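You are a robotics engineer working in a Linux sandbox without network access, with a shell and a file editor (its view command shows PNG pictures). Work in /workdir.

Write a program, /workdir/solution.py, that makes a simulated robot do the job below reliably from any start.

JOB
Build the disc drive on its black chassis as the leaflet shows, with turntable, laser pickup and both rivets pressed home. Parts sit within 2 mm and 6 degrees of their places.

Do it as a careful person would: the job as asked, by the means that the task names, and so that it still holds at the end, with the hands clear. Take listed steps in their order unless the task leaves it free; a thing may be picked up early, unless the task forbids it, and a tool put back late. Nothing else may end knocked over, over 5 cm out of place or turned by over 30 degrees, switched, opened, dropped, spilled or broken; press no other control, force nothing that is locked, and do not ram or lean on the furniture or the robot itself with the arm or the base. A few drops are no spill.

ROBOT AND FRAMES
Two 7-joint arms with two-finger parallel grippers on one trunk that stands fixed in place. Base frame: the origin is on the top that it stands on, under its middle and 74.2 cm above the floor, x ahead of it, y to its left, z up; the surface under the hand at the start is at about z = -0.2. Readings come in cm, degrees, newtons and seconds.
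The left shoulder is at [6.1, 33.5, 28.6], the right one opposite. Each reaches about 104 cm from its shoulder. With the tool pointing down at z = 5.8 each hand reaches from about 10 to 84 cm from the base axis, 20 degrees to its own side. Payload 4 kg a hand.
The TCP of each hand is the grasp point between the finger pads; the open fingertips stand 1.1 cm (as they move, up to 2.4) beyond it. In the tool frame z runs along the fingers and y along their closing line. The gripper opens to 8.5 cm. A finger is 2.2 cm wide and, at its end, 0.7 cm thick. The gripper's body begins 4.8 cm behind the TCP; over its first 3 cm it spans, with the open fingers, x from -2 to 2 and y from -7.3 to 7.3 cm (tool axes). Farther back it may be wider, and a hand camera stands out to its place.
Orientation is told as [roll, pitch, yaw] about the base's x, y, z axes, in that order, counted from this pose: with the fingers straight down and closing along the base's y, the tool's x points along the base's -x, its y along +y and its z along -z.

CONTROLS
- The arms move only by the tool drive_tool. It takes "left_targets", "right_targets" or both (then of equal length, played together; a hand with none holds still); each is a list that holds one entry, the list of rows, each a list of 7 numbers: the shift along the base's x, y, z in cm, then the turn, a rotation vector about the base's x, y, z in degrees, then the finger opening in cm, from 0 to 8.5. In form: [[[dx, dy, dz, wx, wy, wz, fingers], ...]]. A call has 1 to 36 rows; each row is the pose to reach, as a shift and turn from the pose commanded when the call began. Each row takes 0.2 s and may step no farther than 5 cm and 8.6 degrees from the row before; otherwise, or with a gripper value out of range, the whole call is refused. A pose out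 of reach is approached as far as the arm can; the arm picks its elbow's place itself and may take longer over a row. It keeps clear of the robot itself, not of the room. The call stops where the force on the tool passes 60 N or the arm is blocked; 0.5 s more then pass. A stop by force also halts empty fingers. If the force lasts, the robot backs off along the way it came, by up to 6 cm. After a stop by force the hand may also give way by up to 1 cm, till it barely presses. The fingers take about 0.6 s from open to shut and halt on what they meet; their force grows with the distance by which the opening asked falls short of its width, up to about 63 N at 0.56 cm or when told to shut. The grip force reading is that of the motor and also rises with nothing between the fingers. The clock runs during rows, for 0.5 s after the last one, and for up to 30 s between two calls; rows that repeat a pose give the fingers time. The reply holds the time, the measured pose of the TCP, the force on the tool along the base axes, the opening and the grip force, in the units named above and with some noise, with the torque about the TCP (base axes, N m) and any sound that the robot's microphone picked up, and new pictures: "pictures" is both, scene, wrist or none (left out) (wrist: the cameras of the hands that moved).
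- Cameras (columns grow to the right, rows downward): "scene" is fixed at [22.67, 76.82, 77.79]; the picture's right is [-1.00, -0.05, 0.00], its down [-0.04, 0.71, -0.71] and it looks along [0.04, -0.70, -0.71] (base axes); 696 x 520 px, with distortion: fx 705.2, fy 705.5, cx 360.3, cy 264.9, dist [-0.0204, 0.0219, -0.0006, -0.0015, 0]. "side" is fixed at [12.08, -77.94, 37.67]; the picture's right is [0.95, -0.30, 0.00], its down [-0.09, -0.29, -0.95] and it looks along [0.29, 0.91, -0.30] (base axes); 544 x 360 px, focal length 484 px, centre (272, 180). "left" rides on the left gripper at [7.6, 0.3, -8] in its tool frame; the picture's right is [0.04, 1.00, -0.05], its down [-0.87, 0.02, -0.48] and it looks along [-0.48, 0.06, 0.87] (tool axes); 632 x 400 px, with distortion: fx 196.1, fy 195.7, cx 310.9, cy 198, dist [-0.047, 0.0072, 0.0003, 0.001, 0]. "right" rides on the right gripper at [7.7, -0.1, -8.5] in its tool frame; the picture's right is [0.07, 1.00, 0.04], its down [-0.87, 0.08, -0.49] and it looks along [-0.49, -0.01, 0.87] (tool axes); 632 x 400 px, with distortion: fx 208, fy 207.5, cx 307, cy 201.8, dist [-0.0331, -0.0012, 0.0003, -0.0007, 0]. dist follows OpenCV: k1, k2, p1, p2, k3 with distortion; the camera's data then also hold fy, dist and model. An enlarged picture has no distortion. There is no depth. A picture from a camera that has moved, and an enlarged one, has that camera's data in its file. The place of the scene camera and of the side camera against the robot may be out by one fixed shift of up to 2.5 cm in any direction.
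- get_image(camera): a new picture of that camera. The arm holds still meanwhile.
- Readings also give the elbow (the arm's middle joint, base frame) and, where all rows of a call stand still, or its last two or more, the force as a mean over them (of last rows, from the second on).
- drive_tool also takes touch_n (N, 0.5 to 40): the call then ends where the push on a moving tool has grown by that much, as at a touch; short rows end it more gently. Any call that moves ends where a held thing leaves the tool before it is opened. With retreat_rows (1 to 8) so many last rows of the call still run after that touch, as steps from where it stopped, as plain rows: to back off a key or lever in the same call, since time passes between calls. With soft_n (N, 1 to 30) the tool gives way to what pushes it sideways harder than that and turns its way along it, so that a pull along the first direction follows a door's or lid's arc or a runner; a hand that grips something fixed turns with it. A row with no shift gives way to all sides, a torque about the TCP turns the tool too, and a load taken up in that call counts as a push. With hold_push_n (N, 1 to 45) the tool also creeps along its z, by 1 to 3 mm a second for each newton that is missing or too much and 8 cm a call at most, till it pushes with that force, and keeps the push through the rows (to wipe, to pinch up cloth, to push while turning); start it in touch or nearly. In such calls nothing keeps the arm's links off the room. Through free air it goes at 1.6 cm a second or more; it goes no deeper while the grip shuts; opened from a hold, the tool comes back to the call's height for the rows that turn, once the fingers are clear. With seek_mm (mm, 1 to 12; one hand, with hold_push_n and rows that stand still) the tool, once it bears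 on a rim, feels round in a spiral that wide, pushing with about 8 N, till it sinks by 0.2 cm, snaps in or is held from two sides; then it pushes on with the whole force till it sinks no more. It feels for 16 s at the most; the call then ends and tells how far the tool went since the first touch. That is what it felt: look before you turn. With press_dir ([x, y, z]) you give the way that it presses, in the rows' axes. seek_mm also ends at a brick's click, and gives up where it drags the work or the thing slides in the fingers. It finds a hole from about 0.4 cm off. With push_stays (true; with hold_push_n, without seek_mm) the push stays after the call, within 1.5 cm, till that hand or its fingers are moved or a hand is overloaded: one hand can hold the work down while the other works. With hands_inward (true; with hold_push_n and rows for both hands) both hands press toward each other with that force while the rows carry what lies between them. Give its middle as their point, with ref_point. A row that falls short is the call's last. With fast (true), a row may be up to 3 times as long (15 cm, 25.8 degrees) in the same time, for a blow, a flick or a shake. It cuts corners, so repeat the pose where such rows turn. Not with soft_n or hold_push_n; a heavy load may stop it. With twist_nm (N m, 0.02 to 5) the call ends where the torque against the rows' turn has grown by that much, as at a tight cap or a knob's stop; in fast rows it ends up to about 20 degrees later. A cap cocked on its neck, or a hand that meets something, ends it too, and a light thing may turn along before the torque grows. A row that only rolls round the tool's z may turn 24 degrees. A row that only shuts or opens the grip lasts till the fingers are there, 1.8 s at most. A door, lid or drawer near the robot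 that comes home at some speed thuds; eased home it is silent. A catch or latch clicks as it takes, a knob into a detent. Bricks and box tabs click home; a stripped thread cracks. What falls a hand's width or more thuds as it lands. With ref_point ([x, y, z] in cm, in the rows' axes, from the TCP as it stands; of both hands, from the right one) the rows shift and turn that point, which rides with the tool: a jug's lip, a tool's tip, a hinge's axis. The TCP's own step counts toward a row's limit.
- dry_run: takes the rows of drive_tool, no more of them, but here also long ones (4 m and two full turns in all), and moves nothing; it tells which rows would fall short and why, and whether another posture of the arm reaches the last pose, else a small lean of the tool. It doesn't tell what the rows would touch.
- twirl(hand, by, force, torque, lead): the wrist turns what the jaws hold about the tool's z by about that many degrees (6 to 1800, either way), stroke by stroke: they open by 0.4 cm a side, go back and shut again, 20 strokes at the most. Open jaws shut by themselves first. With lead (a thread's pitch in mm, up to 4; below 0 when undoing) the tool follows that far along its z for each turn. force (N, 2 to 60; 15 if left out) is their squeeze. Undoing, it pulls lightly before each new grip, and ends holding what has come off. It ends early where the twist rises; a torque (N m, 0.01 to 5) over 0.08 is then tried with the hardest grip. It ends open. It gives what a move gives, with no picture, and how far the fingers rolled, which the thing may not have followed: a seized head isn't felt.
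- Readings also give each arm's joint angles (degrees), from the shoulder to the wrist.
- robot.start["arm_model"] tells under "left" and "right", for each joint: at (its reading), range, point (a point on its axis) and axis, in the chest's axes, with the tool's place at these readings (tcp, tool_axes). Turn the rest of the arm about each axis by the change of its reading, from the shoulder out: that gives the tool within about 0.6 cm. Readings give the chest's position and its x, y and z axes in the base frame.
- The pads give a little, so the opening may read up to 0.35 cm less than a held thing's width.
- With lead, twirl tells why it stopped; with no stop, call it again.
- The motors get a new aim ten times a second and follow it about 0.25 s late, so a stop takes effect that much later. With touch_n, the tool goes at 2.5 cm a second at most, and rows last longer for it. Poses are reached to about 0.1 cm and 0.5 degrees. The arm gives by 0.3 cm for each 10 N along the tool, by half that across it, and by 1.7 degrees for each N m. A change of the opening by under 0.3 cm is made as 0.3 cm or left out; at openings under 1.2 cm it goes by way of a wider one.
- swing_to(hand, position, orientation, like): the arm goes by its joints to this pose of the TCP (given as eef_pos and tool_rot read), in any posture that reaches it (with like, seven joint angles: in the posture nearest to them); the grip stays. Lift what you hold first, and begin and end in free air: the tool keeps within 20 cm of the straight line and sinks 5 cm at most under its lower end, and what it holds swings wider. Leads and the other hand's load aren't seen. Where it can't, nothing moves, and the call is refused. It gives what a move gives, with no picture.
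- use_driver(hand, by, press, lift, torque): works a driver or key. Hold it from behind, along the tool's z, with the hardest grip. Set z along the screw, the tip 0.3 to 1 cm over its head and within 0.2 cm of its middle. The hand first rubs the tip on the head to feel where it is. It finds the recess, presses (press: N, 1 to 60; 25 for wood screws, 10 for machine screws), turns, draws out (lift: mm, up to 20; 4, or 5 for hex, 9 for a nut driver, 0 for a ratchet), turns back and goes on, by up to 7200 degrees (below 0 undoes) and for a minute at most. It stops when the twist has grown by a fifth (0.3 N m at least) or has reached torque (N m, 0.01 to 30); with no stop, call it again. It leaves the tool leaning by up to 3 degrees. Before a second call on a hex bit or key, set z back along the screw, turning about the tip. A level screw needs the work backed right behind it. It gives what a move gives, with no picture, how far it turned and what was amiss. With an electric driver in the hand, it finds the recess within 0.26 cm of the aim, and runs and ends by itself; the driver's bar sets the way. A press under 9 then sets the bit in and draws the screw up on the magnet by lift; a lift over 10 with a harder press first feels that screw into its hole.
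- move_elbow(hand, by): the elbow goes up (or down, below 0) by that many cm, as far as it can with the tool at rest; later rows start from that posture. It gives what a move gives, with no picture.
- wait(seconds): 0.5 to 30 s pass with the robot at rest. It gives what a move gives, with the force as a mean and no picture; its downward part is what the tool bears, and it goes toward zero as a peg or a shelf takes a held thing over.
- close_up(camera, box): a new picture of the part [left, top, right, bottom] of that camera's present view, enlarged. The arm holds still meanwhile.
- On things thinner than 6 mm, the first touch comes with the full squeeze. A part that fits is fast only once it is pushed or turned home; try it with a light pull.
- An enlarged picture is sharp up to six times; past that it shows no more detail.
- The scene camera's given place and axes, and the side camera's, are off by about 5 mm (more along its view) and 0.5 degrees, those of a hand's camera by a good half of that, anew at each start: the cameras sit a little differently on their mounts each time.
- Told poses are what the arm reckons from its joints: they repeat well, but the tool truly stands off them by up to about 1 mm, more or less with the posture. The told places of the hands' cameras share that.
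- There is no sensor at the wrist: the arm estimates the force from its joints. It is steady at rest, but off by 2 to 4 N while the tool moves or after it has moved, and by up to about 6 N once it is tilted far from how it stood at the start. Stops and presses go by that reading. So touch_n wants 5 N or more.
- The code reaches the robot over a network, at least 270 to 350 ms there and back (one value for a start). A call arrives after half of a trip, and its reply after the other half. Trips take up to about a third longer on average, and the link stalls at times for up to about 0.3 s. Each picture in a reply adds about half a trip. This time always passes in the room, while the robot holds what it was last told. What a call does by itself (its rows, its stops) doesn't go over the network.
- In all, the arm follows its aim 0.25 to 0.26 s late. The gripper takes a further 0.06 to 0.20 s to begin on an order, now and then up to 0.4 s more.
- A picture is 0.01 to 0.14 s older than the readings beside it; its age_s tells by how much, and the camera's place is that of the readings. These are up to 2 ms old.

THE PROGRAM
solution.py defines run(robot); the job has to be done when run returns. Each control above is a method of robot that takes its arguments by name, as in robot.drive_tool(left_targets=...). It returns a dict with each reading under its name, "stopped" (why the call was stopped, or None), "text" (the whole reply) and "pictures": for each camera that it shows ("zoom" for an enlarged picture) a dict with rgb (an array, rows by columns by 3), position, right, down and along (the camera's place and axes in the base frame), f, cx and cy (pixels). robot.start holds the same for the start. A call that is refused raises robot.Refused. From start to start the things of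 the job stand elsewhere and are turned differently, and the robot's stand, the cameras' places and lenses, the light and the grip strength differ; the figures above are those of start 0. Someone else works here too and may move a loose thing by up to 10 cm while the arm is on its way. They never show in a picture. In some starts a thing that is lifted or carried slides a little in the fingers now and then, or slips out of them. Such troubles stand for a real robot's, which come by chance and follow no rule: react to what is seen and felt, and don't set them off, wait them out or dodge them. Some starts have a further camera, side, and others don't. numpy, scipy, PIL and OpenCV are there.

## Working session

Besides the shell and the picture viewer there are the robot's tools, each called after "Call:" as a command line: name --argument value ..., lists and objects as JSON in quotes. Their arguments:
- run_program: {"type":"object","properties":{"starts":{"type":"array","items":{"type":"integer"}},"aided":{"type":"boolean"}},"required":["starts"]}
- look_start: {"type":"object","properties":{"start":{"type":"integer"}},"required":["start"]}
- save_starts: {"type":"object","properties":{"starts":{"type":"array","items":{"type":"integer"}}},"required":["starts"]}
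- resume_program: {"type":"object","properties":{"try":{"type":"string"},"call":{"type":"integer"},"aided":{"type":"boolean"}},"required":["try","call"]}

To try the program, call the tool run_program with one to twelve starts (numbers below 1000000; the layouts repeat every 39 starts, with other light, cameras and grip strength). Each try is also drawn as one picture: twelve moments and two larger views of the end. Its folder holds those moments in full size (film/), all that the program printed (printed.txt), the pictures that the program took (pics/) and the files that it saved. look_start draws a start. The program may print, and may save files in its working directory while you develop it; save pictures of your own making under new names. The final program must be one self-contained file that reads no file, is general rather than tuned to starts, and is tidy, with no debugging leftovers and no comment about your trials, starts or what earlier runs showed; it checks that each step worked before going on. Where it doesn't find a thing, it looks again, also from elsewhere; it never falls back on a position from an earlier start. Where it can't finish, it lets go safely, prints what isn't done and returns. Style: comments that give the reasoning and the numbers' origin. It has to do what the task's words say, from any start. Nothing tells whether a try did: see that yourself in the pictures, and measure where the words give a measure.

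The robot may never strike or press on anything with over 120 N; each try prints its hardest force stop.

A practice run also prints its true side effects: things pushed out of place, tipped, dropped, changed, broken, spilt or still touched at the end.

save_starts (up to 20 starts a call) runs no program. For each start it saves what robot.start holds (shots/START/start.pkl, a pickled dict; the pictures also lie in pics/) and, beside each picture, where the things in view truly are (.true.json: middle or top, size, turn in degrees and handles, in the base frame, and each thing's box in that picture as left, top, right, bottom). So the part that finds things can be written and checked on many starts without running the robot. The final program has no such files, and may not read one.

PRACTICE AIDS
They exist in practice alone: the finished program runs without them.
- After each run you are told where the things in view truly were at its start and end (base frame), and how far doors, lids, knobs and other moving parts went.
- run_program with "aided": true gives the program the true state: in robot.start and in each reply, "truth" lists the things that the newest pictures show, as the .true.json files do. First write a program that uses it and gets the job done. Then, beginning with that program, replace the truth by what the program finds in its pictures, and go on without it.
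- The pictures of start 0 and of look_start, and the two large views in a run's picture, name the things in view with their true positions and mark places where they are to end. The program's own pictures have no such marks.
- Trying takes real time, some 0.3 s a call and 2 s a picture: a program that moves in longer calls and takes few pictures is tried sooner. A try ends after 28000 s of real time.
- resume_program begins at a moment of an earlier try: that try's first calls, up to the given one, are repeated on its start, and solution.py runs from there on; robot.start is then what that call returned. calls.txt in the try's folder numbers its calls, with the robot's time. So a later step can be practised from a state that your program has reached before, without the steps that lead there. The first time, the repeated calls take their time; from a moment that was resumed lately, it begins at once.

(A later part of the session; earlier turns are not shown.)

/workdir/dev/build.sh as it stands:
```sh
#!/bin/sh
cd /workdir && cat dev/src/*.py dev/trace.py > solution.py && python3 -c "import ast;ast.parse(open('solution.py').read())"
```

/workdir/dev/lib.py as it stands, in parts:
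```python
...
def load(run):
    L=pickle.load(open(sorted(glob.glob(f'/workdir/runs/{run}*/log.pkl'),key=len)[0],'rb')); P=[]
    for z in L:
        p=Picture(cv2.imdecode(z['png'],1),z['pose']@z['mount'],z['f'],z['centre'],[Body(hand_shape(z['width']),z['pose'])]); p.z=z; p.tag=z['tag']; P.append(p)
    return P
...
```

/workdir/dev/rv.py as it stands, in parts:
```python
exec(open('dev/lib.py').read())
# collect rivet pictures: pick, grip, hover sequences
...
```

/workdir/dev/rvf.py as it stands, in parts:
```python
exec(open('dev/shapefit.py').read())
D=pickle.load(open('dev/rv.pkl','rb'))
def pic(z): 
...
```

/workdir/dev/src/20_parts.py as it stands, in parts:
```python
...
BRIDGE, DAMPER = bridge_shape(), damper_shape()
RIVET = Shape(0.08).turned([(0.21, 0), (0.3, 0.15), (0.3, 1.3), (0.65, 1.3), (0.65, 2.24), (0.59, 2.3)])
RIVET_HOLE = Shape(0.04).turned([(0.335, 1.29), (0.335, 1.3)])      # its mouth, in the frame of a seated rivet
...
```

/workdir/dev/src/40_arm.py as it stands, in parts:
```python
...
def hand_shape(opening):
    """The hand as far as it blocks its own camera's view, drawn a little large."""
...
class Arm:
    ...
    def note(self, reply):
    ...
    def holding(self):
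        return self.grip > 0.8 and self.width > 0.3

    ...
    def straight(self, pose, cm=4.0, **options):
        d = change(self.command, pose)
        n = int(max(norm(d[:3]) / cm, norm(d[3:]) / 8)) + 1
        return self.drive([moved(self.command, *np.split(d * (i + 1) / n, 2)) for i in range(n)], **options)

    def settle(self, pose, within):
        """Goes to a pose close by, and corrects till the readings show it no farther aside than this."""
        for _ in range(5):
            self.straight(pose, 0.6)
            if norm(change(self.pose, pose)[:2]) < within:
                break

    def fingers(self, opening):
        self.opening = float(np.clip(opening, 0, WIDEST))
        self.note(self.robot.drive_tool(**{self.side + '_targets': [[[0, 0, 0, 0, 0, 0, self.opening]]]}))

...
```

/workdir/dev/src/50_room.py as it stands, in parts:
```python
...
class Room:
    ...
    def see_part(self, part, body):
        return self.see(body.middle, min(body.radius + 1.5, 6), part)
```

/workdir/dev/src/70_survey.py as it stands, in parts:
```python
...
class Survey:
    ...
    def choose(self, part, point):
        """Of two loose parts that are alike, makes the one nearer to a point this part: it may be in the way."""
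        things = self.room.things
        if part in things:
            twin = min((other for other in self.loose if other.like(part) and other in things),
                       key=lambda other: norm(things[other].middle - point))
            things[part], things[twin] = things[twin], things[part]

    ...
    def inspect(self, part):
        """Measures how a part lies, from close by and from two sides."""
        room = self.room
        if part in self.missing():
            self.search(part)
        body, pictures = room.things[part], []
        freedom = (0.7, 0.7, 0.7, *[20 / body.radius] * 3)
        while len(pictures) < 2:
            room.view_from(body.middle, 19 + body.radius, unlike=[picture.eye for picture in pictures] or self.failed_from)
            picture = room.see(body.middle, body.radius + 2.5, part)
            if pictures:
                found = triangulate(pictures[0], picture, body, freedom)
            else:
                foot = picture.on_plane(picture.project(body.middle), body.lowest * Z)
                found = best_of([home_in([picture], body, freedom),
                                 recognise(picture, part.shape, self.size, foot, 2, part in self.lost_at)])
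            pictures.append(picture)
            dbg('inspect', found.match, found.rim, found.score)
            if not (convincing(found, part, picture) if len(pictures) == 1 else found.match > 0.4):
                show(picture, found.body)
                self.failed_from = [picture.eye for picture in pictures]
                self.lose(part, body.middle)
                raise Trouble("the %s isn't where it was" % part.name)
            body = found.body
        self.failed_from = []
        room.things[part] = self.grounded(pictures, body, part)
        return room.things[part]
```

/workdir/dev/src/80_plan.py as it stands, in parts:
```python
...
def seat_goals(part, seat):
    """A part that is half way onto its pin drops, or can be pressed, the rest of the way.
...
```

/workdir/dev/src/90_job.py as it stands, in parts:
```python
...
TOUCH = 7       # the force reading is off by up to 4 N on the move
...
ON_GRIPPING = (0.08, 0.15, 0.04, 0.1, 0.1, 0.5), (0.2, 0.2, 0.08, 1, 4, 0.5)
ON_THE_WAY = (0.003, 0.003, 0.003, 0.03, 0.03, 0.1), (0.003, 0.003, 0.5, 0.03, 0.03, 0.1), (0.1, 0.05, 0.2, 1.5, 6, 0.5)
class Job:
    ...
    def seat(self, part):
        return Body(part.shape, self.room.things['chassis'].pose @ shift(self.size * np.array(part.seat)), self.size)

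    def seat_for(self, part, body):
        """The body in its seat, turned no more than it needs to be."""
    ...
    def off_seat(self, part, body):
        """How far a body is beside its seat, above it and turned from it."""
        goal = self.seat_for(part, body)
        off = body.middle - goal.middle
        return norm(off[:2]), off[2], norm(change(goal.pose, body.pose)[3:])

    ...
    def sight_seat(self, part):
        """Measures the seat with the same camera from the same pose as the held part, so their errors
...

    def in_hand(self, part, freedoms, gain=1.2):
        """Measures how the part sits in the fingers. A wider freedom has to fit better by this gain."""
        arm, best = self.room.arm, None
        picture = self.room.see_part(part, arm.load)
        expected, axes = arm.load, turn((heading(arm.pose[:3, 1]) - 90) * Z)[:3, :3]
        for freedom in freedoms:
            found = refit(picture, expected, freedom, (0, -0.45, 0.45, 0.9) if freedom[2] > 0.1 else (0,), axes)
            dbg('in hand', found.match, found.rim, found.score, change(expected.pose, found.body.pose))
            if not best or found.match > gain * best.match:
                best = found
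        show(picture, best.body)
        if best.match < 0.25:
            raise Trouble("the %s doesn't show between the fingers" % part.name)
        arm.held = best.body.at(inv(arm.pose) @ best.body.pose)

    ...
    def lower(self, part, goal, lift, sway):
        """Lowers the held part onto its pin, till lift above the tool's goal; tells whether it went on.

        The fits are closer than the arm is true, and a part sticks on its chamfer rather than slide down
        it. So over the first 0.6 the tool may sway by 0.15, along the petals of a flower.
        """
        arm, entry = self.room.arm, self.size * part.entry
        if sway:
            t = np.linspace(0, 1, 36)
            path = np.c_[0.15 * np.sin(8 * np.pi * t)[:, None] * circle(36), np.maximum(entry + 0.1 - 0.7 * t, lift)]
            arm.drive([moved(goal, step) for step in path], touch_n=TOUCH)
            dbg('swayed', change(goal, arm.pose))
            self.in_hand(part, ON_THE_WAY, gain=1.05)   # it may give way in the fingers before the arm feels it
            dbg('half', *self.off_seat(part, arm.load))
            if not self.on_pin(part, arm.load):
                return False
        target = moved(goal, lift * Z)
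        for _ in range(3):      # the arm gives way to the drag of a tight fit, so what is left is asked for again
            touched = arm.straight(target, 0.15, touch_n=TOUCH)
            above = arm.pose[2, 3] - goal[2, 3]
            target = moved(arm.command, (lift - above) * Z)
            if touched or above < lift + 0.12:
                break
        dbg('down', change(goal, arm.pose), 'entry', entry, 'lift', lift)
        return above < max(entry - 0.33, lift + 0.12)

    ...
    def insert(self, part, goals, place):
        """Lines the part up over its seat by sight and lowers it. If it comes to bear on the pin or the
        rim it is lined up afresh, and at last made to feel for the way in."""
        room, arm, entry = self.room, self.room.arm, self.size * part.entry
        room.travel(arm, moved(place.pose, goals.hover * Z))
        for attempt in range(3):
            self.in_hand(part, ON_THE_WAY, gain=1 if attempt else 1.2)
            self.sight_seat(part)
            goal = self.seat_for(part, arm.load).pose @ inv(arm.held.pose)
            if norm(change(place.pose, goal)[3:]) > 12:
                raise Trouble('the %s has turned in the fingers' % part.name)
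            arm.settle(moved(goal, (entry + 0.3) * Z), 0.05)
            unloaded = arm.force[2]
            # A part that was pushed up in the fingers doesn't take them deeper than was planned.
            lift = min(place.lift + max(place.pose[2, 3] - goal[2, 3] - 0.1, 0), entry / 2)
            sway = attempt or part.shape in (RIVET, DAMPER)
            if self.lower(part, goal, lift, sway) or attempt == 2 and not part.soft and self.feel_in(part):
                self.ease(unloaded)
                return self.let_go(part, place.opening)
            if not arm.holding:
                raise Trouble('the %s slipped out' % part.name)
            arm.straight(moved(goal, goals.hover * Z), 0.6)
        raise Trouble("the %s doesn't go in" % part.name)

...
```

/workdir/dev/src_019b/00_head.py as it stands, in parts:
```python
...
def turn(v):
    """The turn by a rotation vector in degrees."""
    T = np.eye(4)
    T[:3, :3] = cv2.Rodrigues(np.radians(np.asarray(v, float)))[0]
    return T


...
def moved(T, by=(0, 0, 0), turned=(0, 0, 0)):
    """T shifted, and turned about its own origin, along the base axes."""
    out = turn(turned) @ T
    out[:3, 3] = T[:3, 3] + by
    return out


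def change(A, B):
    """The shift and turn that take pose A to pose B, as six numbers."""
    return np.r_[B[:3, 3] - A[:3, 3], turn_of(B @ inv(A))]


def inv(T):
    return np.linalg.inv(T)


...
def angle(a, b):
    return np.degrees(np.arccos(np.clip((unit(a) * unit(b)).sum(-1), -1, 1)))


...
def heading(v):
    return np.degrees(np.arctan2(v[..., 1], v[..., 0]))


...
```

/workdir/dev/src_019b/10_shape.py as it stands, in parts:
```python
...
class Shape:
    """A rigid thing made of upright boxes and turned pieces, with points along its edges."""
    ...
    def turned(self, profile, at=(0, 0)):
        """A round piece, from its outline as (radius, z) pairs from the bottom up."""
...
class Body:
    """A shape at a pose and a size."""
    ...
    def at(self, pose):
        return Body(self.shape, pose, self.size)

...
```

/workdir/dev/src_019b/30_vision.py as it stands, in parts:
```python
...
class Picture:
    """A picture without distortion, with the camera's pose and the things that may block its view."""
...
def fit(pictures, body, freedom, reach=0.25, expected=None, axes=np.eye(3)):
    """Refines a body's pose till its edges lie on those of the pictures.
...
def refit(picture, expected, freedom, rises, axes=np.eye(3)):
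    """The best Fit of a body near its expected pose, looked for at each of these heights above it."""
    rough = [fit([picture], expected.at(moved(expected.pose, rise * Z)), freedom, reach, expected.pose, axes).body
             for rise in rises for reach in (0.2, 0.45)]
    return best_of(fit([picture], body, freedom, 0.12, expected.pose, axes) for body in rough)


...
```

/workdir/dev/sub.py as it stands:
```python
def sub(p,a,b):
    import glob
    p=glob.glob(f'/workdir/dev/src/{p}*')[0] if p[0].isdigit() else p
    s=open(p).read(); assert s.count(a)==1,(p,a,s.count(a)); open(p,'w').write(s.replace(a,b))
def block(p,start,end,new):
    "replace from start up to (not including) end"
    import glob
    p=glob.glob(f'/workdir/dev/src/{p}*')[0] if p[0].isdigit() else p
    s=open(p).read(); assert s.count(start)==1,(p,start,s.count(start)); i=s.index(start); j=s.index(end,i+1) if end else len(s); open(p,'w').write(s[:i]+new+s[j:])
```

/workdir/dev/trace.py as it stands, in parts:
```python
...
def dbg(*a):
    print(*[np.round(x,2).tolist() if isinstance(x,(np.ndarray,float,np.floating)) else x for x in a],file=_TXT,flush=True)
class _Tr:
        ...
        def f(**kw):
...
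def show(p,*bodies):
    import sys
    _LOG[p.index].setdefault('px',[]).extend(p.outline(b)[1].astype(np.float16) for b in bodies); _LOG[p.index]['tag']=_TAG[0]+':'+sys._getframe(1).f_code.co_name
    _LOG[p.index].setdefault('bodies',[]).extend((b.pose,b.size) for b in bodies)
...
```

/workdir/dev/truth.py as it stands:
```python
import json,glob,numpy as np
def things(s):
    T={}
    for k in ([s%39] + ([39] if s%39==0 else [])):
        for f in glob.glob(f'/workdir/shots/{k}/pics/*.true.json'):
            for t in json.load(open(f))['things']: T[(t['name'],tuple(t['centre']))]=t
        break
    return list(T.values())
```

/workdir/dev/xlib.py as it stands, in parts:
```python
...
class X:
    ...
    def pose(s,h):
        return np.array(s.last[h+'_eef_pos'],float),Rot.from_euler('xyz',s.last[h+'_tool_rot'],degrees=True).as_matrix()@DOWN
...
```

View /workdir/view/m.png

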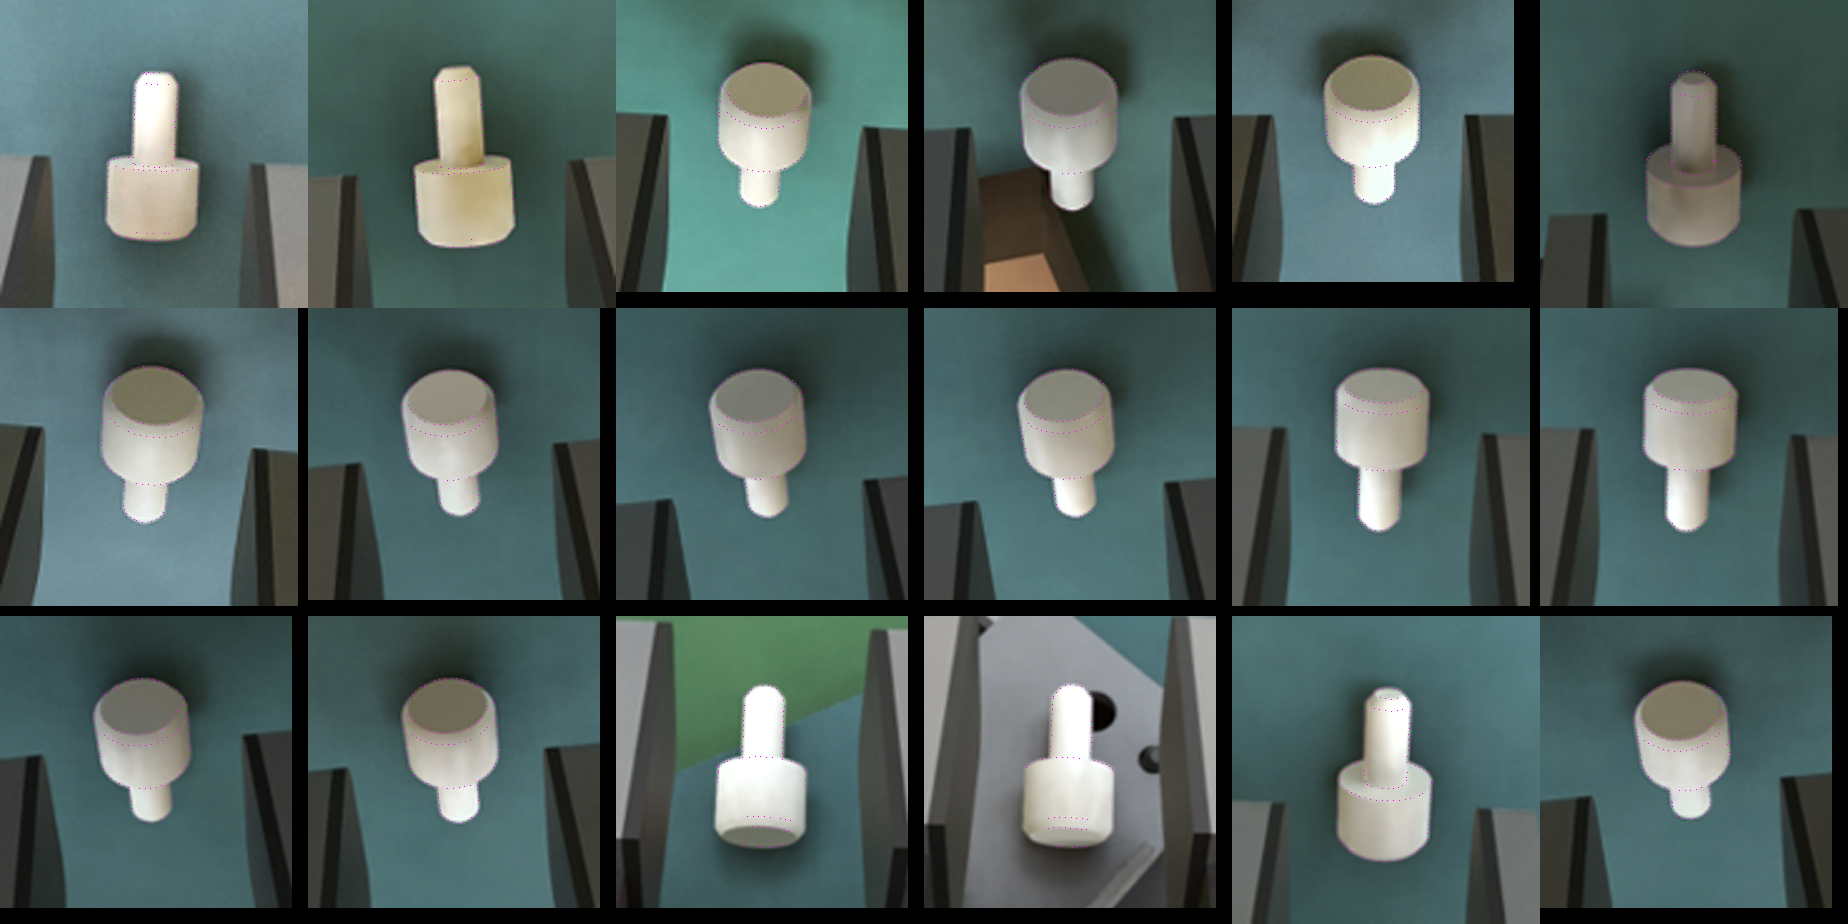

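```bash
cd /workdir && cat > dev/rvc.py <<'E'
exec(open('dev/lib.py').read())
D=[d for d in pickle.load(open('dev/rv.pkl','rb')) if d['hover']]
def pic(z): 
    p=Picture(cv2.imdecode(z['png'],1),z['pose']@z['mount'],z['f'],z['centre'],[Body(hand_shape(z['width']),z['pose'])]); p.z=z; return p
NEW=Shape(0.08).turned([(0.2,0),(0.3,0.13),(0.3,1.3),(0.65,1.3),(0.65,2.19),(0.55,2.3)])
for name,sh in (('old',RIVET),('new',NEW)):
    R=[]
    for d in D:
        p,g,h=(pic(d[k]) for k in ('pick','grip','hover'))
        b=fit([p],Body(sh,*p.z['bodies'][0]),(.13,.13,.02,.1,.1,1)).body
        ax=turn((heading(g.z['pose'][:3,1])-90)*Z)[:3,:3]
        G=[refit(g,b,f,(0,-.45,.45,.9) if f[2]>.1 else (0,),ax) for f in ON_GRIPPING]
        gb=(G[1] if G[1].match>1.2*G[0].match else G[0]).body
        e=gb.at(h.z['pose']@inv(g.z['pose'])@gb.pose)
        ax=turn((heading(h.z['pose'][:3,1])-90)*Z)[:3,:3]
        H=[refit(h,e,f,(0,-.45,.45,.9) if f[2]>.1 else (0,),ax) for f in ON_THE_WAY]
        r=[G[0].match,G[1].match,*(change(b.pose,gb.pose)[:3]),H[0].match,H[1].match,H[2].match,change(e.pose,H[1].body.pose)[2],*(change(e.pose,H[2].body.pose).reshape(2,3)@ax).ravel()[[0,1,2,4]]]
        R.append(r)
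        if name=='new': print(d['run'][9:].ljust(4),'%3d'%angle(h.z['pose'][:3,2],-Z),np.array(r))
    R=np.array(R); print(name,np.median(R,0),np.median(abs(R),0),(R[:,7]>1.2*R[:,5]).sum(),(R[:,6]>1.2*R[:,5]).sum())
E
OMP_NUM_THREADS=1 timeout 550 python3 dev/rvc.py
```

```text
old [ 0.43  0.52 -0.05 -0.01 -0.03  0.51  0.52  0.54  0.   -0.03  0.   -0.12 -2.7 ] [0.43 0.52 0.08 0.06 0.04 0.51 0.52 0.54 0.01 0.06 0.01 0.12 3.28] 20 5
102   72 [ 0.42  0.52 -0.   -0.03 -0.14  0.63  0.63  0.65  0.   -0.07 -0.01 -0.02  1.64]
102   66 [ 0.63  0.64 -0.01 -0.01  0.    0.58  0.57  0.63  0.01 -0.11  0.01 -0.02  0.88]
84    78 [ 0.51  0.51 -0.02  0.08 -0.05  0.61  0.62  0.66  0.01 -0.03  0.02 -0.07 -1.01]
84    66 [ 0.71  0.73 -0.02  0.01 -0.01  0.62  0.62  0.67 -0.    0.04 -0.   -0.   -2.92]
88    77 [ 0.57  0.57 -0.11 -0.04  0.03  0.6   0.62  0.65 -0.   -0.03  0.02 -0.01  0.68]
88    65 [ 0.71  0.71  0.04  0.06  0.01  0.61  0.61  0.63 -0.01  0.04  0.01 -0.   -0.55]
79    77 [ 0.52  0.52 -0.07  0.02 -0.04  0.62  0.62  0.61 -0.   -0.    0.03 -0.04 -0.6 ]
79    77 [ 0.57  0.59 -0.07 -0.03 -0.01  0.69  0.68  0.68 -0.01 -0.01  0.02 -0.02  0.01]
80    23 [ 0.74  0.73 -0.02  0.07  0.    0.14  0.47  0.48 -0.22  0.09 -0.   -0.27 -0.2 ]
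80    36 [ 0.76  0.73 -0.04 -0.01  0.02  0.53  0.53  0.58  0.01 -0.05 -0.    0.03 -0.35]
81    78 [ 0.52  0.57 -0.03 -0.01 -0.06  0.6   0.6   0.61 -0.01 -0.01 -0.01 -0.06 -0.85]
81    77 [ 0.55  0.55  0.04 -0.01 -0.05  0.62  0.62  0.63  0.01 -0.01  0.01 -0.05 -0.91]
87    36 [ 0.72  0.74  0.03  0.08 -0.01  0.07  0.14  0.    1.11 -0.    0.    0.   -0.  ]
89    65 [ 0.6   0.58  0.01  0.04  0.03  0.53  0.54  0.6   0.01 -0.15 -0.   -0.01  3.19]
89    77 [ 0.54  0.55 -0.01  0.01  0.    0.54  0.55  0.58 -0.    0.    0.01  0.03  0.78]
90    30 [ 0.7   0.71 -0.02 -0.04 -0.01  0.48  0.45  0.53  0.02  0.07  0.   -0.01 -0.43]
90    35 [ 0.71  0.7   0.01  0.04 -0.01  0.5   0.5   0.53  0.    0.04  0.01 -0.01 -0.4 ]
91    78 [ 0.49  0.56  0.09 -0.03  0.02  0.56  0.56  0.61 -0.01  0.02  0.01  0.06  1.01]
91    66 [ 0.63  0.68 -0.02 -0.   -0.    0.49  0.53  0.6  -0.02  0.15  0.02  0.03  2.21]
98    78 [ 0.51  0.53 -0.05  0.01 -0.07  0.61  0.61  0.66  0.   -0.03 -0.01 -0.08 -1.24]
98    78 [ 0.57  0.62  0.    0.05 -0.06  0.59  0.59  0.63 -0.   -0.01 -0.01 -0.04 -0.59]
117   71 [ 0.54  0.58 -0.11  0.01 -0.08  0.63  0.62  0.61 -0.01 -0.01  0.02 -0.07 -0.93]
117   41 [ 0.64  0.64 -0.    0.03 -0.01  0.5   0.51  0.51 -0.   -0.11  0.    0.06 -2.15]
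118   77 [ 0.5   0.54 -0.08  0.   -0.06  0.6   0.61  0.67 -0.01 -0.02  0.02 -0.1  -1.51]
118   77 [ 0.49  0.56 -0.08 -0.05 -0.07  0.56  0.58  0.65 -0.01 -0.02 -0.01 -0.08 -1.11]
121   78 [ 0.5   0.53 -0.05  0.01 -0.03  0.63  0.63  0.66 -0.01 -0.01  0.01 -0.04 -0.44]
121   72 [ 0.48  0.5  -0.06 -0.04 -0.06  0.58  0.57  0.61 -0.    0.01 -0.01 -0.07 -1.81]
122   78 [ 0.45  0.49 -0.1  -0.    0.02  0.48  0.48  0.62 -0.01 -0.14  0.   -0.03  3.57]
122   77 [ 0.55  0.57  0.03 -0.03 -0.05  0.67  0.67  0.69 -0.   -0.02  0.01 -0.05 -0.58]
122   78 [ 0.56  0.56 -0.02 -0.05 -0.06  0.66  0.66  0.66  0.    0.01  0.02 -0.01 -0.54]
122   77 [ 0.52  0.56  0.04 -0.01 -0.01  0.68  0.68  0.73 -0.   -0.03  0.03 -0.04 -0.1 ]
122   78 [ 0.54  0.55 -0.02 -0.01 -0.03  0.65  0.66  0.69  0.   -0.04  0.01 -0.04  0.14]
122    0 [ 0.5   0.55 -0.02  0.03 -0.03  0.52  0.52  0.6  -0.   -0.02 -0.06 -0.02  0.95]
122   71 [ 0.48  0.47  0.07 -0.07 -0.02  0.6   0.6   0.6  -0.   -0.03  0.   -0.03  0.41]
122   30 [ 0.53  0.54  0.01 -0.01  0.    0.52  0.52  0.59  0.   -0.05 -0.    0.05 -2.27]
122   36 [ 0.57  0.6  -0.02  0.06  0.    0.48  0.48  0.53  0.01 -0.05 -0.02  0.02 -0.17]
122   29 [ 0.62  0.66 -0.    0.02 -0.    0.65  0.66  0.67  0.01 -0.04 -0.01  0.04 -1.27]
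122   36 [ 0.53  0.55 -0.02 -0.01  0.03  0.55  0.56  0.55  0.   -0.13 -0.01  0.02  8.97]
122   30 [ 0.63  0.65  0.02  0.03 -0.    0.56  0.56  0.68  0.   -0.06 -0.01  0.05 -2.33]
122   59 [ 0.52  0.51 -0.    0.09 -0.01  0.64  0.64  0.7   0.02 -0.02 -0.04  0.08  1.14]
122   72 [ 0.53  0.55 -0.05 -0.05 -0.01  0.67  0.67  0.68 -0.01 -0.02 -0.   -0.03  0.3 ]
122   72 [ 0.51  0.55 -0.03  0.03 -0.05  0.65  0.65  0.68 -0.01 -0.01 -0.   -0.08 -1.05]
124   72 [ 0.55  0.59  0.14  0.02 -0.05  0.55  0.56  0.61 -0.    0.02  0.01 -0.07 -1.74]
124   65 [ 0.44  0.46 -0.   -0.01 -0.03  0.58  0.6   0.68  0.05 -0.03 -0.01 -0.11 -1.49]
124    0 [ 0.52  0.53 -0.04  0.01 -0.01  0.48  0.48  0.52  0.    0.04  0.02 -0.06  0.28]
125   72 [ 0.48  0.48 -0.02  0.02  0.01  0.14  0.56  0.63  0.32 -0.2   0.01  0.11  1.06]
125   77 [ 0.53  0.58 -0.04  0.03 -0.07  0.61  0.63  0.6  -0.01 -0.01  0.01 -0.05 -0.58]
130   77 [ 0.48  0.53 -0.08  0.06  0.    0.59  0.59  0.62 -0.   -0.01  0.    0.02  0.86]
130   71 [ 0.5   0.53  0.02 -0.07 -0.06  0.49  0.48  0.58  0.    0.02  0.01 -0.07 -2.38]
131   36 [ 0.55  0.58 -0.02  0.02  0.02  0.51  0.52  0.57  0.   -0.06 -0.01  0.    1.79]
131   18 [ 0.59  0.62 -0.01 -0.03 -0.02  0.42  0.43  0.49 -0.01 -0.    0.03 -0.03  0.98]
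131   71 [ 0.64  0.67  0.05 -0.11 -0.09  0.64  0.67  0.81  0.04  0.07  0.02 -0.04 -3.3 ]
136   78 [ 0.55  0.56 -0.03 -0.06  0.04  0.65  0.65  0.67 -0.   -0.05  0.   -0.    1.42]
136   23 [ 0.17  0.35  0.16  0.37 -0.    0.25  0.    0.    0.9   0.    0.    0.9   0.  ]
136   71 [ 0.5   0.5   0.05 -0.05 -0.06  0.56  0.57  0.63  0.01 -0.03  0.02 -0.11 -1.72]
136   72 [ 0.47  0.52  0.07  0.02 -0.05  0.61  0.61  0.66  0.01  0.01  0.02 -0.08 -1.99]
136   66 [ 0.47  0.51  0.02  0.07 -0.05  0.61  0.61  0.68  0.    0.04  0.01 -0.05 -2.08]
136   77 [ 0.54  0.53  0.    0.02 -0.03  0.22  0.54  0.6  -0.26  0.06  0.   -0.26 -1.67]
147   78 [ 0.55  0.56 -0.04  0.04 -0.06  0.6   0.63  0.63 -0.   -0.04 -0.02 -0.09 -1.05]
147   71 [ 0.49  0.52 -0.05  0.07 -0.01  0.61  0.58  0.62 -0.01  0.02 -0.   -0.03 -1.26]
87    77 [ 0.54  0.51 -0.01 -0.05 -0.01  0.65  0.64  0.65 -0.   -0.08  0.02 -0.04  1.11]
98    78 [ 0.51  0.54 -0.07 -0.06 -0.06  0.59  0.59  0.66  0.01  0.   -0.01 -0.06 -1.64]
98    72 [ 0.4   0.4   0.03 -0.09  0.02  0.37  0.37  0.52 -0.   -0.05  0.11 -0.26 -4.29]
98    66 [ 0.35  0.54 -0.16  0.07  0.05  0.58  0.58  0.56 -0.01 -0.   -0.02 -0.02 -0.16]
98    71 [ 0.48  0.55 -0.06 -0.07 -0.08  0.58  0.58  0.63 -0.    0.01 -0.01 -0.06 -1.41]
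98    72 [ 0.53  0.6  -0.01 -0.08 -0.06  0.57  0.56  0.59 -0.01  0.01  0.02 -0.07 -1.45]
98    35 [ 0.53  0.53  0.09 -0.1   0.01  0.64  0.63  0.64  0.04 -0.   -0.    0.05  0.15]
new [ 0.53  0.55 -0.02  0.   -0.01  0.59  0.59  0.63 -0.   -0.01  0.   -0.03 -0.54] [0.53 0.55 0.03 0.03 0.03 0.59 0.59 0.63 0.01 0.03 0.01 0.04 1.05] 8 4
```

```bash
cd /workdir && python3 - <<'E'
exec(open('dev/sub.py').read())
sub('20',"[(0.21, 0), (0.3, 0.15), (0.3, 1.3), (0.65, 1.3), (0.65, 2.24), (0.59, 2.3)]","[(0.2, 0), (0.3, 0.13), (0.3, 1.3), (0.65, 1.3), (0.65, 2.19), (0.55, 2.3)]")
block('90',"    def in_hand(self","        show(picture, best.body)\n        if best.match < 0.25",'''    def in_hand(self, part, freedoms, gain=1.2):
        """Measures how the part sits in the fingers. Each wider freedom has to fit better by this gain."""
        arm = self.room.arm
        picture = self.room.see_part(part, arm.load)
        axes = turn((heading(arm.pose[:3, 1]) - 90) * Z)[:3, :3]
        fits = [refit(picture, arm.load, freedom, (0, -0.45, 0.45, 0.9) if freedom[2] > 0.1 else (0,), axes)
                for freedom in freedoms]
        [dbg('in hand', found.match, found.rim, found.score, change(arm.load.pose, found.body.pose)) for found in fits]
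        best = max(fits, key=lambda found: found.match / gain ** fits.index(found))
''')
sub('90',"""        room = self.room
        for _ in range(4):
            body = self.survey.inspect(part)""","""        room = self.room
        self.survey.choose(part, self.seat(part).middle)
        for _ in range(4):
            body = self.survey.inspect(part)""")
E
cat > dev/x_fd.py <<'E'
def experiment(job,part):
    arm=job.room.arm; goals=seat_goals(part,job.seat(part)); dbg('== rivet x 0'); job.chassis=job.room.things['chassis']
    def tru(tag):
        r=arm.robot.get_image(camera=arm.side)
        for t in r.get('truth',[]):
            if 'rivet' in t['name'] and t['centre'][2]>4 or tag=='start' and 'bridge' in t['name']: dbg('TRUE',tag,t['centre'],t['tilt'],t['foot_top_z'], arm.held and arm.load.middle)
    tru('start')
    arm.straight(moved(arm.pose,1.8*Z),0.5); job.in_hand(part,ON_THE_WAY,1); job.in_hand(part,ON_THE_WAY,1); tru('fitted')
    job.sight_seat(part); entry=job.size*part.entry
    goal=job.seat_for(part,arm.load).pose@inv(arm.held.pose)
    arm.settle(moved(goal,(entry+0.2)*Z),0.04); f0=arm.force.copy(); h0=arm.held
    for i in range(14):
        c=moved(goal,(entry+0.1-0.12*i)*Z)
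        arm.note(arm.robot.drive_tool(**{arm.side+'_targets':[[[0,0,-0.12,0,0,0,arm.opening]]*3]}))
        arm.held=h0; job.in_hand(part,ON_THE_WAY[2:])
        dbg('FD %.2f'%(entry+0.08-0.12*i),change(goal,arm.pose),arm.force-f0,'load',*job.off_seat(part,arm.load)); tru('')
        if arm.force[2]-f0[2]>22 or job.off_seat(part,arm.load)[1]<0.45: break
E
python3 dev/resume.py dev/x_fd.py 019_start122:394
```

```text
(no output)
```

Call:
resume_program --try "019_start122" --call 394 --aided true

```text
start 122: the program ran to its end; ended at 743 s after 56 calls; force stops 0; side effects: drive rivet0 is still touched; picture: runs/028_start122/film.png
truly, at the start (base frame, cm): rubber damper middle [21.3, 16.1, 0.9], turned 12.0 degrees; rubber damper middle [29.1, 20.2, 0.9], turned -173.0 degrees; rubber damper middle [25.5, 15.2, 0.9], turned 67.0 degrees; rubber damper middle [32.2, 25.8, 0.0], turned -141.0 degrees; motor frame middle [35.0, -24.7, 1.1], turned -108.0 degrees; large gear middle [44.1, 21.4, 1.1], turned -73.0 degrees; double gear middle [41.0, 16.9, 1.4], turned 175.0 degrees; belt pulley middle [17.3, -5.9, 1.3], turned 85.0 degrees; clamp bridge middle [20.0, -20.5, 0.7], turned 176.0 degrees; disc clamper middle [41.2, 8.9, 1.2], turned -106.0 degrees; laser pickup middle [25.2, -27.6, 0.9], turned 178.0 degrees; disc turntable middle [28.8, -33.8, 0.0], turned 150.0 degrees; push rivet middle [29.9, 12.8, 0.8], turned 174.0 degrees; push rivet middle [12.9, -16.4, 0.4], turned 73.0 degrees; drive chassis middle [30.5, -3.1, 3.1], turned -94.0 degrees; disc drive leaflet middle [55.5, -9.3, 12.2], turned -93.0 degrees
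truly, at the end (base frame, cm): rubber damper middle [28.7, -1.2, 2.0], turned 98.0 degrees; rubber damper middle [31.9, -10.3, 2.0], turned -140.0 degrees; motor frame middle [30.3, -5.8, 3.5], turned -94.0 degrees; large gear middle [27.7, 3.0, 2.3], turned -66.0 degrees; double gear middle [30.7, 4.0, 2.5], turned 176.0 degrees; belt pulley middle [33.1, 2.6, 3.2], turned 87.0 degrees; clamp bridge middle [30.5, -3.1, 5.9], turned -94.0 degrees; disc clamper middle [30.4, -3.2, 6.0], turned -29.0 degrees; laser pickup middle [30.2, -7.3, 4.2], turned -94.0 degrees; push rivet middle [35.4, -3.4, 6.1], turned -97.0 degrees; push rivet middle [12.9, -16.4, 0.4], turned 73.0 degrees; drive chassis middle [30.5, -3.1, 3.1], turned -94.0 degrees; teal job board middle [29.5, -3.0, 0.6], turned -94.0 degrees; disc drive leaflet middle [55.5, -9.3, 12.2], turned -93.0 degrees; polishing cloth middle [22.7, 51.5, 0.8], its own corners [[19.9, 63.3, -0.6], [23.5, 54.7, -0.6], [34.9, 40.8, -0.6], [15.0, 47.4, -0.6]], 35% lying open
```

```bash
cd /workdir && grep -E "^(FD|TRUE|hole|chassis)|heard" runs/028_start122/log.txt | cut -c1-200
```

```text
TRUE start [30.5, -3.1, 5.9] 0 [5.4, 6.4] [35.44, -3.58, 6.49]
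TRUE start [35.4, -3.5, 6.5] 0 [5.4, 7.6] [35.44, -3.58, 6.49]
TRUE fitted [35.3, -3.5, 7.9] 0 [6.8, 9.0] [35.35, -3.64, 7.82]
chassis 0.56 84.0 [0.01, 0.01, -0.03, 0.05, 0.03, 0.02]
hole 0.96 33.91 [0.01, 0.01, -0.0] 32.44
FD 1.32 [0.04, -0.0, 1.31, -0.29, 0.24, 0.03] [-0.1, -0.1, 0.1] load 0.03 1.33 0.26
TRUE  [35.4, -3.5, 7.0] 0 [5.9, 8.1] [35.42, -3.57, 6.95]
FD 1.20 [0.02, -0.02, 1.23, -0.29, 0.24, 0.03] [0.0, 0.5, 0.2] load 0.03 1.25 0.24
TRUE  [35.4, -3.5, 6.9] 0 [5.8, 8.0] [35.4, -3.59, 6.87]
FD 1.08 [0.02, -0.03, 1.12, -0.3, 0.23, 0.03] [-0.3, 0.7, 0.5] load 0.04 1.12 0.16
TRUE  [35.4, -3.5, 6.8] 0 [5.7, 7.9] [35.41, -3.6, 6.74]
FD 0.96 [0.03, 0.0, 0.97, -0.38, 0.2, 0.02] [-0.4, 0.3, 1.9] load 0.02 0.97 0.62
TRUE  [35.4, -3.4, 6.6] 0 [5.5, 7.7] [35.4, -3.58, 6.59]
FD 0.84 [0.02, 0.01, 0.94, -0.43, 0.17, 0.01] [-0.4, 0.2, 3.1] load 0.01 0.96 0.62
TRUE  [35.4, -3.4, 6.6] 0 [5.5, 7.7] [35.4, -3.58, 6.58]
FD 0.72 [0.0, 0.01, 0.88, -0.13, -0.09, 0.03] [1.1, 1.0, 5.1] load 0.01 0.91 0.78
TRUE  [35.4, -3.4, 6.6] 0 [5.4, 7.7] [35.38, -3.56, 6.53]
FD 0.60 [0.02, 0.03, 0.85, -0.22, -0.05, -0.04] [-0.7, 0.9, 7.3] load 0.02 0.87 0.59
TRUE  [35.4, -3.4, 6.5] 0 [5.4, 7.6] [35.39, -3.55, 6.49]
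FD 0.48 [0.01, 0.01, 0.79, -0.3, -0.09, -0.07] [-1.2, 0.4, 8.5] load 0.01 0.8 0.29
TRUE  [35.4, -3.4, 6.5] 0 [5.4, 7.6] [35.4, -3.56, 6.42]
FD 0.36 [0.02, 0.02, 0.77, -0.34, -0.1, -0.09] [-1.5, 0.2, 9.4] load 0.02 0.78 0.33
TRUE  [35.4, -3.4, 6.5] 1 [5.4, 7.6] [35.41, -3.56, 6.4]
FD 0.24 [0.01, -0.0, 0.52, -0.33, -0.05, -0.11] [-2.0, -0.3, 7.7] load 0.04 0.51 0.54
TRUE  [35.4, -3.4, 6.2] 0 [5.1, 7.3] [35.41, -3.6, 6.13]
FD 0.12 [0.01, 0.0, 0.51, -0.35, -0.12, -0.12] [-2.3, 0.0, 9.6] load 0.03 0.51 0.38
TRUE  [35.4, -3.4, 6.2] 1 [5.1, 7.3] [35.41, -3.59, 6.13]
FD -0.00 [0.01, 0.01, 0.49, -0.43, -0.17, -0.15] [-2.4, -0.2, 11.6] load 0.02 0.49 0.44
TRUE  [35.4, -3.4, 6.2] 1 [5.1, 7.3] [35.4, -3.58, 6.11]
FD -0.12 [0.01, 0.02, 0.46, -0.53, -0.24, -0.17] [-2.6, 0.1, 14.0] load 0.01 0.47 0.55
TRUE  [35.4, -3.4, 6.2] 1 [5.1, 7.3] [35.4, -3.57, 6.09]
FD -0.24 [0.01, 0.04, 0.42, -0.61, -0.34, -0.18] [-3.0, -0.3, 16.6] load 0.02 0.43 0.75
TRUE  [35.4, -3.4, 6.1] 1 [5.0, 7.2] [35.4, -3.56, 6.05]
```

```bash
cd /workdir && for r in runs/01[689]_*; do awk '/^==/{d=($0~/rivet/)} d&&/^plan True/{printf "%s/%s/%s(c%s) ",$5,$6,$7,$3}' $r/log.txt; done | fold -w 200; echo; cat dev/plantest.py
```

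```text
22.19/72.09/0.67(c26.39) 23.48/66.03/0.67(c27.43) 16.97/72.1/0.36(c25.71) 16.55/72.1/0.36(c24.35) 10.82/78.08/0.36(c25.53) 25.77/66.11/0.73(c21.75) 13.24/77.89/0.54(c22.7) 24.19/65.92/0.72(c21.71) 10.
54/78.04/0.34(c20.51) 11.64/78.04/0.52(c20.9) 65.74/23.94/0.72(c21.73) 52.66/36.1/0.72(c28.2) 10.04/78.09/0.36(c16.78) 11.11/77.83/0.36(c21.36) 16.99/72.14/0.36(c15.12) 23.07/66.14/0.18(c16.62) 51.07/
36.27/0.73(c30.52) 21.56/66.03/0.73(c20.45) 12.13/78.02/0.37(c19.57) 12.16/78.0/0.36(c22.79) 60.12/30.16/0.71(c20.72) 53.5/35.91/0.71(c21.3) 13.95/77.97/0.69(c24.41) 21.57/65.97/0.69(c21.58) 10.16/78.
04/0.37(c18.94) 11.43/78.05/0.37(c20.36) 16.19/71.91/0.39(c20.13) 49.29/41.91/0.78(c22.81) 9.57/77.87/0.17(c20.36) 9.78/77.91/0.52(c19.24) 34.66/65.95/0.51(c28.67) 10.97/77.95/0.69(c22.34) 16.14/72.0/
0.51(c23.69) 16.3/78.09/0.69(c27.33) 11.64/78.0/0.52(c20.77) 11.38/77.97/0.69(c32.3) 12.59/78.04/0.52(c28.11) 12.14/78.09/0.52(c23.02) 27.41/0.2/0.17(c10.1) 18.68/71.78/0.69(c23.25) 61.04/29.87/0.69(c
23.37) 52.5/35.95/0.69(c27.48) 60.04/29.96/0.69(c23.93) 52.37/36.0/0.69(c26.91) 60.55/30.0/0.69(c21.1) 34.25/60.05/0.69(c25.97) 18.37/72.07/0.69(c26.31) 17.02/72.06/0.69(c29.0) 15.15/72.0/0.77(c21.76)
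 21.43/66.02/0.77(c20.11) 0.58/0.1/0.19(c7.01) 24.47/72.08/0.76(c20.67) 11.05/77.89/0.38(c18.16) 14.25/77.97/0.69(c26.42) 15.08/72.0/0.69(c25.18) 51.48/36.09/0.76(c21.32) 19.28/18.09/0.19(c8.19) 12.99
/71.9/0.19(c19.62) 13.18/77.92/0.71(c23.43) 65.4/24.04/0.71(c23.71) 15.25/71.93/0.53(c25.81) 15.02/72.03/0.71(c23.44) 21.24/66.05/0.71(c23.63) 11.69/77.97/0.53(c24.58) 10.59/78.21/0.35(c20.66) 19.84/7
1.95/0.7(c27.7) 17.01/71.95/0.7(c23.02) 13.13/77.99/0.73(c19.95) 46.93/41.97/0.73(c35.77) 46.84/41.97/0.73(c40.67) 9.16/78.02/0.37(c18.08) 24.07/72.03/0.0(c22.68) 18.67/65.95/0.74(c22.71) 16.44/71.94/
0.74(c25.6) 15.81/71.77/0.74(c26.43) 54.22/35.79/0.74(c25.73) 
exec(open('dev/lib.py').read())
def kind(p): return {'damper':'rubber damper','rivet':'push rivet','turntable':'disc turntable'}.get(p.name.split()[-1],p.name)
class Rb: pass
def fake_room(s):
    rb=Rb(); rb.start=pickle.load(open(f'shots/{s}/start.pkl','rb')); room=Room(rb); ch=true_chassis(s); lay_out(room,ch)
    room.things['leaflet']=Body(LEAFLET_BULK,behind_board(room)@shift((5,0,0)))
    for a in room.arms: a.pose=a.command=a.park
    T=things(s)
    for part in PARTS:
        c=[t for t in T if t['name']==kind(part)]
        if not c: continue
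        t=c[0]; T.remove(t); b=Body(part.shape,turn(t['yaw']*Z)@turn(t['tilt']*Y),ch.size); b=b.at(moved(b.pose,t['centre']-b.middle))
        lv=min((room.table,ch.pose[2,3]),key=lambda l:abs(l-b.lowest)); room.things[part]=b.at(moved(b.pose,(lv-b.lowest)*Z))
    return room,ch
if __name__=='__main__':
  import re
  for s in map(int,sys.argv[2:]):
    try: room,ch=fake_room(s)
    except IndexError: continue
    o=[]; t0=time.time()
    for part in PARTS:
        seat=Body(part.shape,ch.pose@shift(np.multiply(part.seat,ch.size)),ch.size)
        if part in room.things and re.search(sys.argv[1],part.name):
            st=part.name.split()[-1][:4]+' '
            for k in range(4):
                b=room.things[part]; p=plan_move(room,part,seat_goals(part,seat))
                if p: room.arm=p.arm; st+='%s c%.0f l%.0f/%.0f s%.0f'%(p.arm.side[0],p.cost,*[angle(q.pose[:3,2],-Z) for q in(p.pick,p.place)],p.arm.slack(p.place.pose)); break
                p=plan_move(room,part,resting_goals(room,part,b))
                if p:
                    b=b.at(p.place.pose@inv(p.pick.pose)@b.pose); st+='S%s '%p.arm.side[0]; room.arm=p.arm
                    if part.shape is not RIVET and min(angle(b.axis,Z),angle(b.axis,-Z))<40: b=b.at(moved(b.pose,turned=swing(b.axis,np.sign(b.axis[2])*Z))); b=b.at(moved(b.pose,(ch.pose[2,3]-b.lowest)*Z))
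                    room.things[part]=b; continue
                n=plan_nudge(room,part)
                if not n: st+='NONE at %s'%ch.local(b.middle); break
                st+='N '; room.things[part]=b.at(moved(b.pose,change(*n[2:])[:3]))
            else: st+='FAILED'
            o.append(st)
        room.things[part]=seat
    print(s,ch.pose[:2,3],' | '.join(o),'%.0fs'%(time.time()-t0),flush=True)
```

```bash
cd /workdir
python3 - <<'E'
exec(open('dev/sub.py').read())
block('90',"        target = moved(goal, lift * Z)\n","        dbg('down'",'''        # A rivet springs out again unless it is pushed past a first catch, 0.5 deep, of a third of its full force.
        most = 2 * TOUCH if part.shape is RIVET else TOUCH
        target = moved(goal, lift * Z)
        for _ in range(4):      # the arm gives way to a tight fit, so what is left is asked for again
            touched = arm.straight(target, 0.15, touch_n=most)
            above = arm.pose[2, 3] - goal[2, 3]
            target = moved(arm.command, (lift - above) * Z)
            dbg('asked', above, arm.force[2] - unloaded)
            if touched or above < lift + 0.12 or arm.force[2] - unloaded > most + 2:
                break
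''')
sub('90',"""        arm, entry = self.room.arm, self.size * part.entry
        if sway:""","""        arm, entry = self.room.arm, self.size * part.entry
        unloaded = arm.force[2]
        if sway:""")
sub('90',"- 0.1, 0), entry / 2)","- 0.1, 0), 0.42 * entry)")
E
cat dev/x_ins.py; python3 dev/resume.py dev/x_ins.py 019_start122:394 019_start136:360 019_start124:427
```

```text
def experiment(job,part):
    arm=job.room.arm; goals=seat_goals(part,job.seat(part)); dbg('== rivet x 0'); job.chassis=job.room.things['chassis']
    pose=job.seat_for(part,arm.load).pose@inv(arm.held.pose)
    arm.straight(moved(arm.pose,1.8*Z),0.5)
    job.insert(part,goals,Stance(pose,arm.width+1,0.62)); job.behold(part)
```

Call:
resume_program --try "019_start122" --call 394

```text
start 122: the program ran to its end; ended at 719 s after 15 calls; force stops 0; side effects: none; picture: runs/029_start122/film.png
truly, at the start (base frame, cm): rubber damper middle [21.3, 16.1, 0.9], turned 12.0 degrees; rubber damper middle [29.1, 20.2, 0.9], turned -173.0 degrees; rubber damper middle [25.5, 15.2, 0.9], turned 67.0 degrees; rubber damper middle [32.2, 25.8, 0.0], turned -141.0 degrees; motor frame middle [35.0, -24.7, 1.1], turned -108.0 degrees; large gear middle [44.1, 21.4, 1.1], turned -73.0 degrees; double gear middle [41.0, 16.9, 1.4], turned 175.0 degrees; belt pulley middle [17.3, -5.9, 1.3], turned 85.0 degrees; clamp bridge middle [20.0, -20.5, 0.7], turned 176.0 degrees; disc clamper middle [41.2, 8.9, 1.2], turned -106.0 degrees; laser pickup middle [25.2, -27.6, 0.9], turned 178.0 degrees; disc turntable middle [28.8, -33.8, 0.0], turned 150.0 degrees; push rivet middle [29.9, 12.8, 0.8], turned 174.0 degrees; push rivet middle [12.9, -16.4, 0.4], turned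 73.0 degrees; drive chassis middle [30.5, -3.1, 3.1], turned -94.0 degrees; disc drive leaflet middle [55.5, -9.3, 12.2], turned -93.0 degrees
truly, at the end (base frame, cm): rubber damper middle [31.9, -10.3, 2.0], turned -140.0 degrees; motor frame middle [30.3, -5.8, 3.5], turned -94.0 degrees; large gear middle [27.7, 3.0, 2.3], turned -66.0 degrees; double gear middle [30.7, 4.0, 2.5], turned 176.0 degrees; belt pulley middle [33.1, 2.6, 3.2], turned 87.0 degrees; clamp bridge middle [30.5, -3.1, 5.9], turned -94.0 degrees; laser pickup middle [30.2, -7.3, 4.2], turned -94.0 degrees; push rivet middle [35.4, -3.5, 6.2], turned -97.0 degrees; push rivet middle [12.9, -16.4, 0.4], turned 73.0 degrees; drive chassis middle [30.5, -3.1, 3.1], turned -94.0 degrees; teal job board middle [29.5, -3.0, 0.6], turned -94.0 degrees; disc drive leaflet middle [55.5, -9.3, 12.2], turned -93.0 degrees; polishing cloth middle [22.7, 51.5, 0.8], its own corners [[19.9, 63.3, -0.6], [23.5, 54.7, -0.6], [34.9, 40.8, -0.6], [15.0, 47.4, -0.6]], 35% lying open
```

Call:
resume_program --try "019_start136" --call 360

```text
start 136: the program ran to its end; ended at 638 s after 16 calls; force stops 0; side effects: none; picture: runs/030_start136/film.png
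truly, at the start (base frame, cm): rubber damper middle [32.7, 2.8, 1.1], turned -10.0 degrees; rubber damper middle [29.3, 16.6, 0.3], turned -53.0 degrees; rubber damper middle [37.7, 16.6, 0.3], turned 22.0 degrees; rubber damper middle [22.7, 9.4, 1.1], turned -165.0 degrees; motor frame middle [41.4, -32.1, 1.3], turned 24.0 degrees; large gear middle [38.6, 10.8, 1.4], turned 103.0 degrees; double gear middle [45.9, -17.8, 1.6], turned -13.0 degrees; belt pulley middle [42.8, 0.1, 1.5], turned -98.0 degrees; clamp bridge middle [24.1, -33.4, 1.0], turned 3.0 degrees; disc clamper middle [21.1, -18.8, 1.4], turned 131.0 degrees; laser pickup middle [32.7, -29.6, 1.2], turned -62.0 degrees; disc turntable middle [28.5, -42.5, 0.7], turned 159.0 degrees; push rivet middle [18.4, -12.6, 0.2], turned -70.0 degrees; push rivet middle [16.5, 2.0, 0.2], turned 89.0 degrees; disc drive leaflet middle [60.8, -14.0, 13.3], turned -91.0 degrees; green signal plug middle [38.9, -58.6, 0.2], turned 87.0 degrees
truly, at the end (base frame, cm): rubber damper middle [32.9, -12.0, 2.3], turned -17.0 degrees; rubber damper middle [36.7, -12.0, 2.3], turned 34.0 degrees; rubber damper middle [36.7, -20.9, 2.3], turned 22.0 degrees; rubber damper middle [32.8, -20.8, 2.3], turned -165.0 degrees; motor frame middle [34.8, -16.4, 3.8], turned -91.0 degrees; large gear middle [31.6, -7.7, 2.5], turned 117.0 degrees; double gear middle [34.5, -6.6, 2.8], turned -14.0 degrees; belt pulley middle [37.0, -7.7, 3.5], turned -95.0 degrees; clamp bridge middle [34.7, -13.7, 6.2], turned 89.0 degrees; disc clamper middle [34.8, -13.7, 6.4], turned 46.0 degrees; laser pickup middle [34.7, -17.9, 4.5], turned -91.0 degrees; disc turntable middle [34.8, -13.7, 4.6], turned -117.0 degrees; push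 rivet middle [18.4, -12.6, 0.2], turned -70.0 degrees; push rivet middle [39.8, -13.7, 6.6], turned -62.0 degrees; drive chassis middle [34.8, -13.7, 3.4], turned -91.0 degrees; teal job board middle [33.8, -13.7, 0.9], turned -91.0 degrees
```

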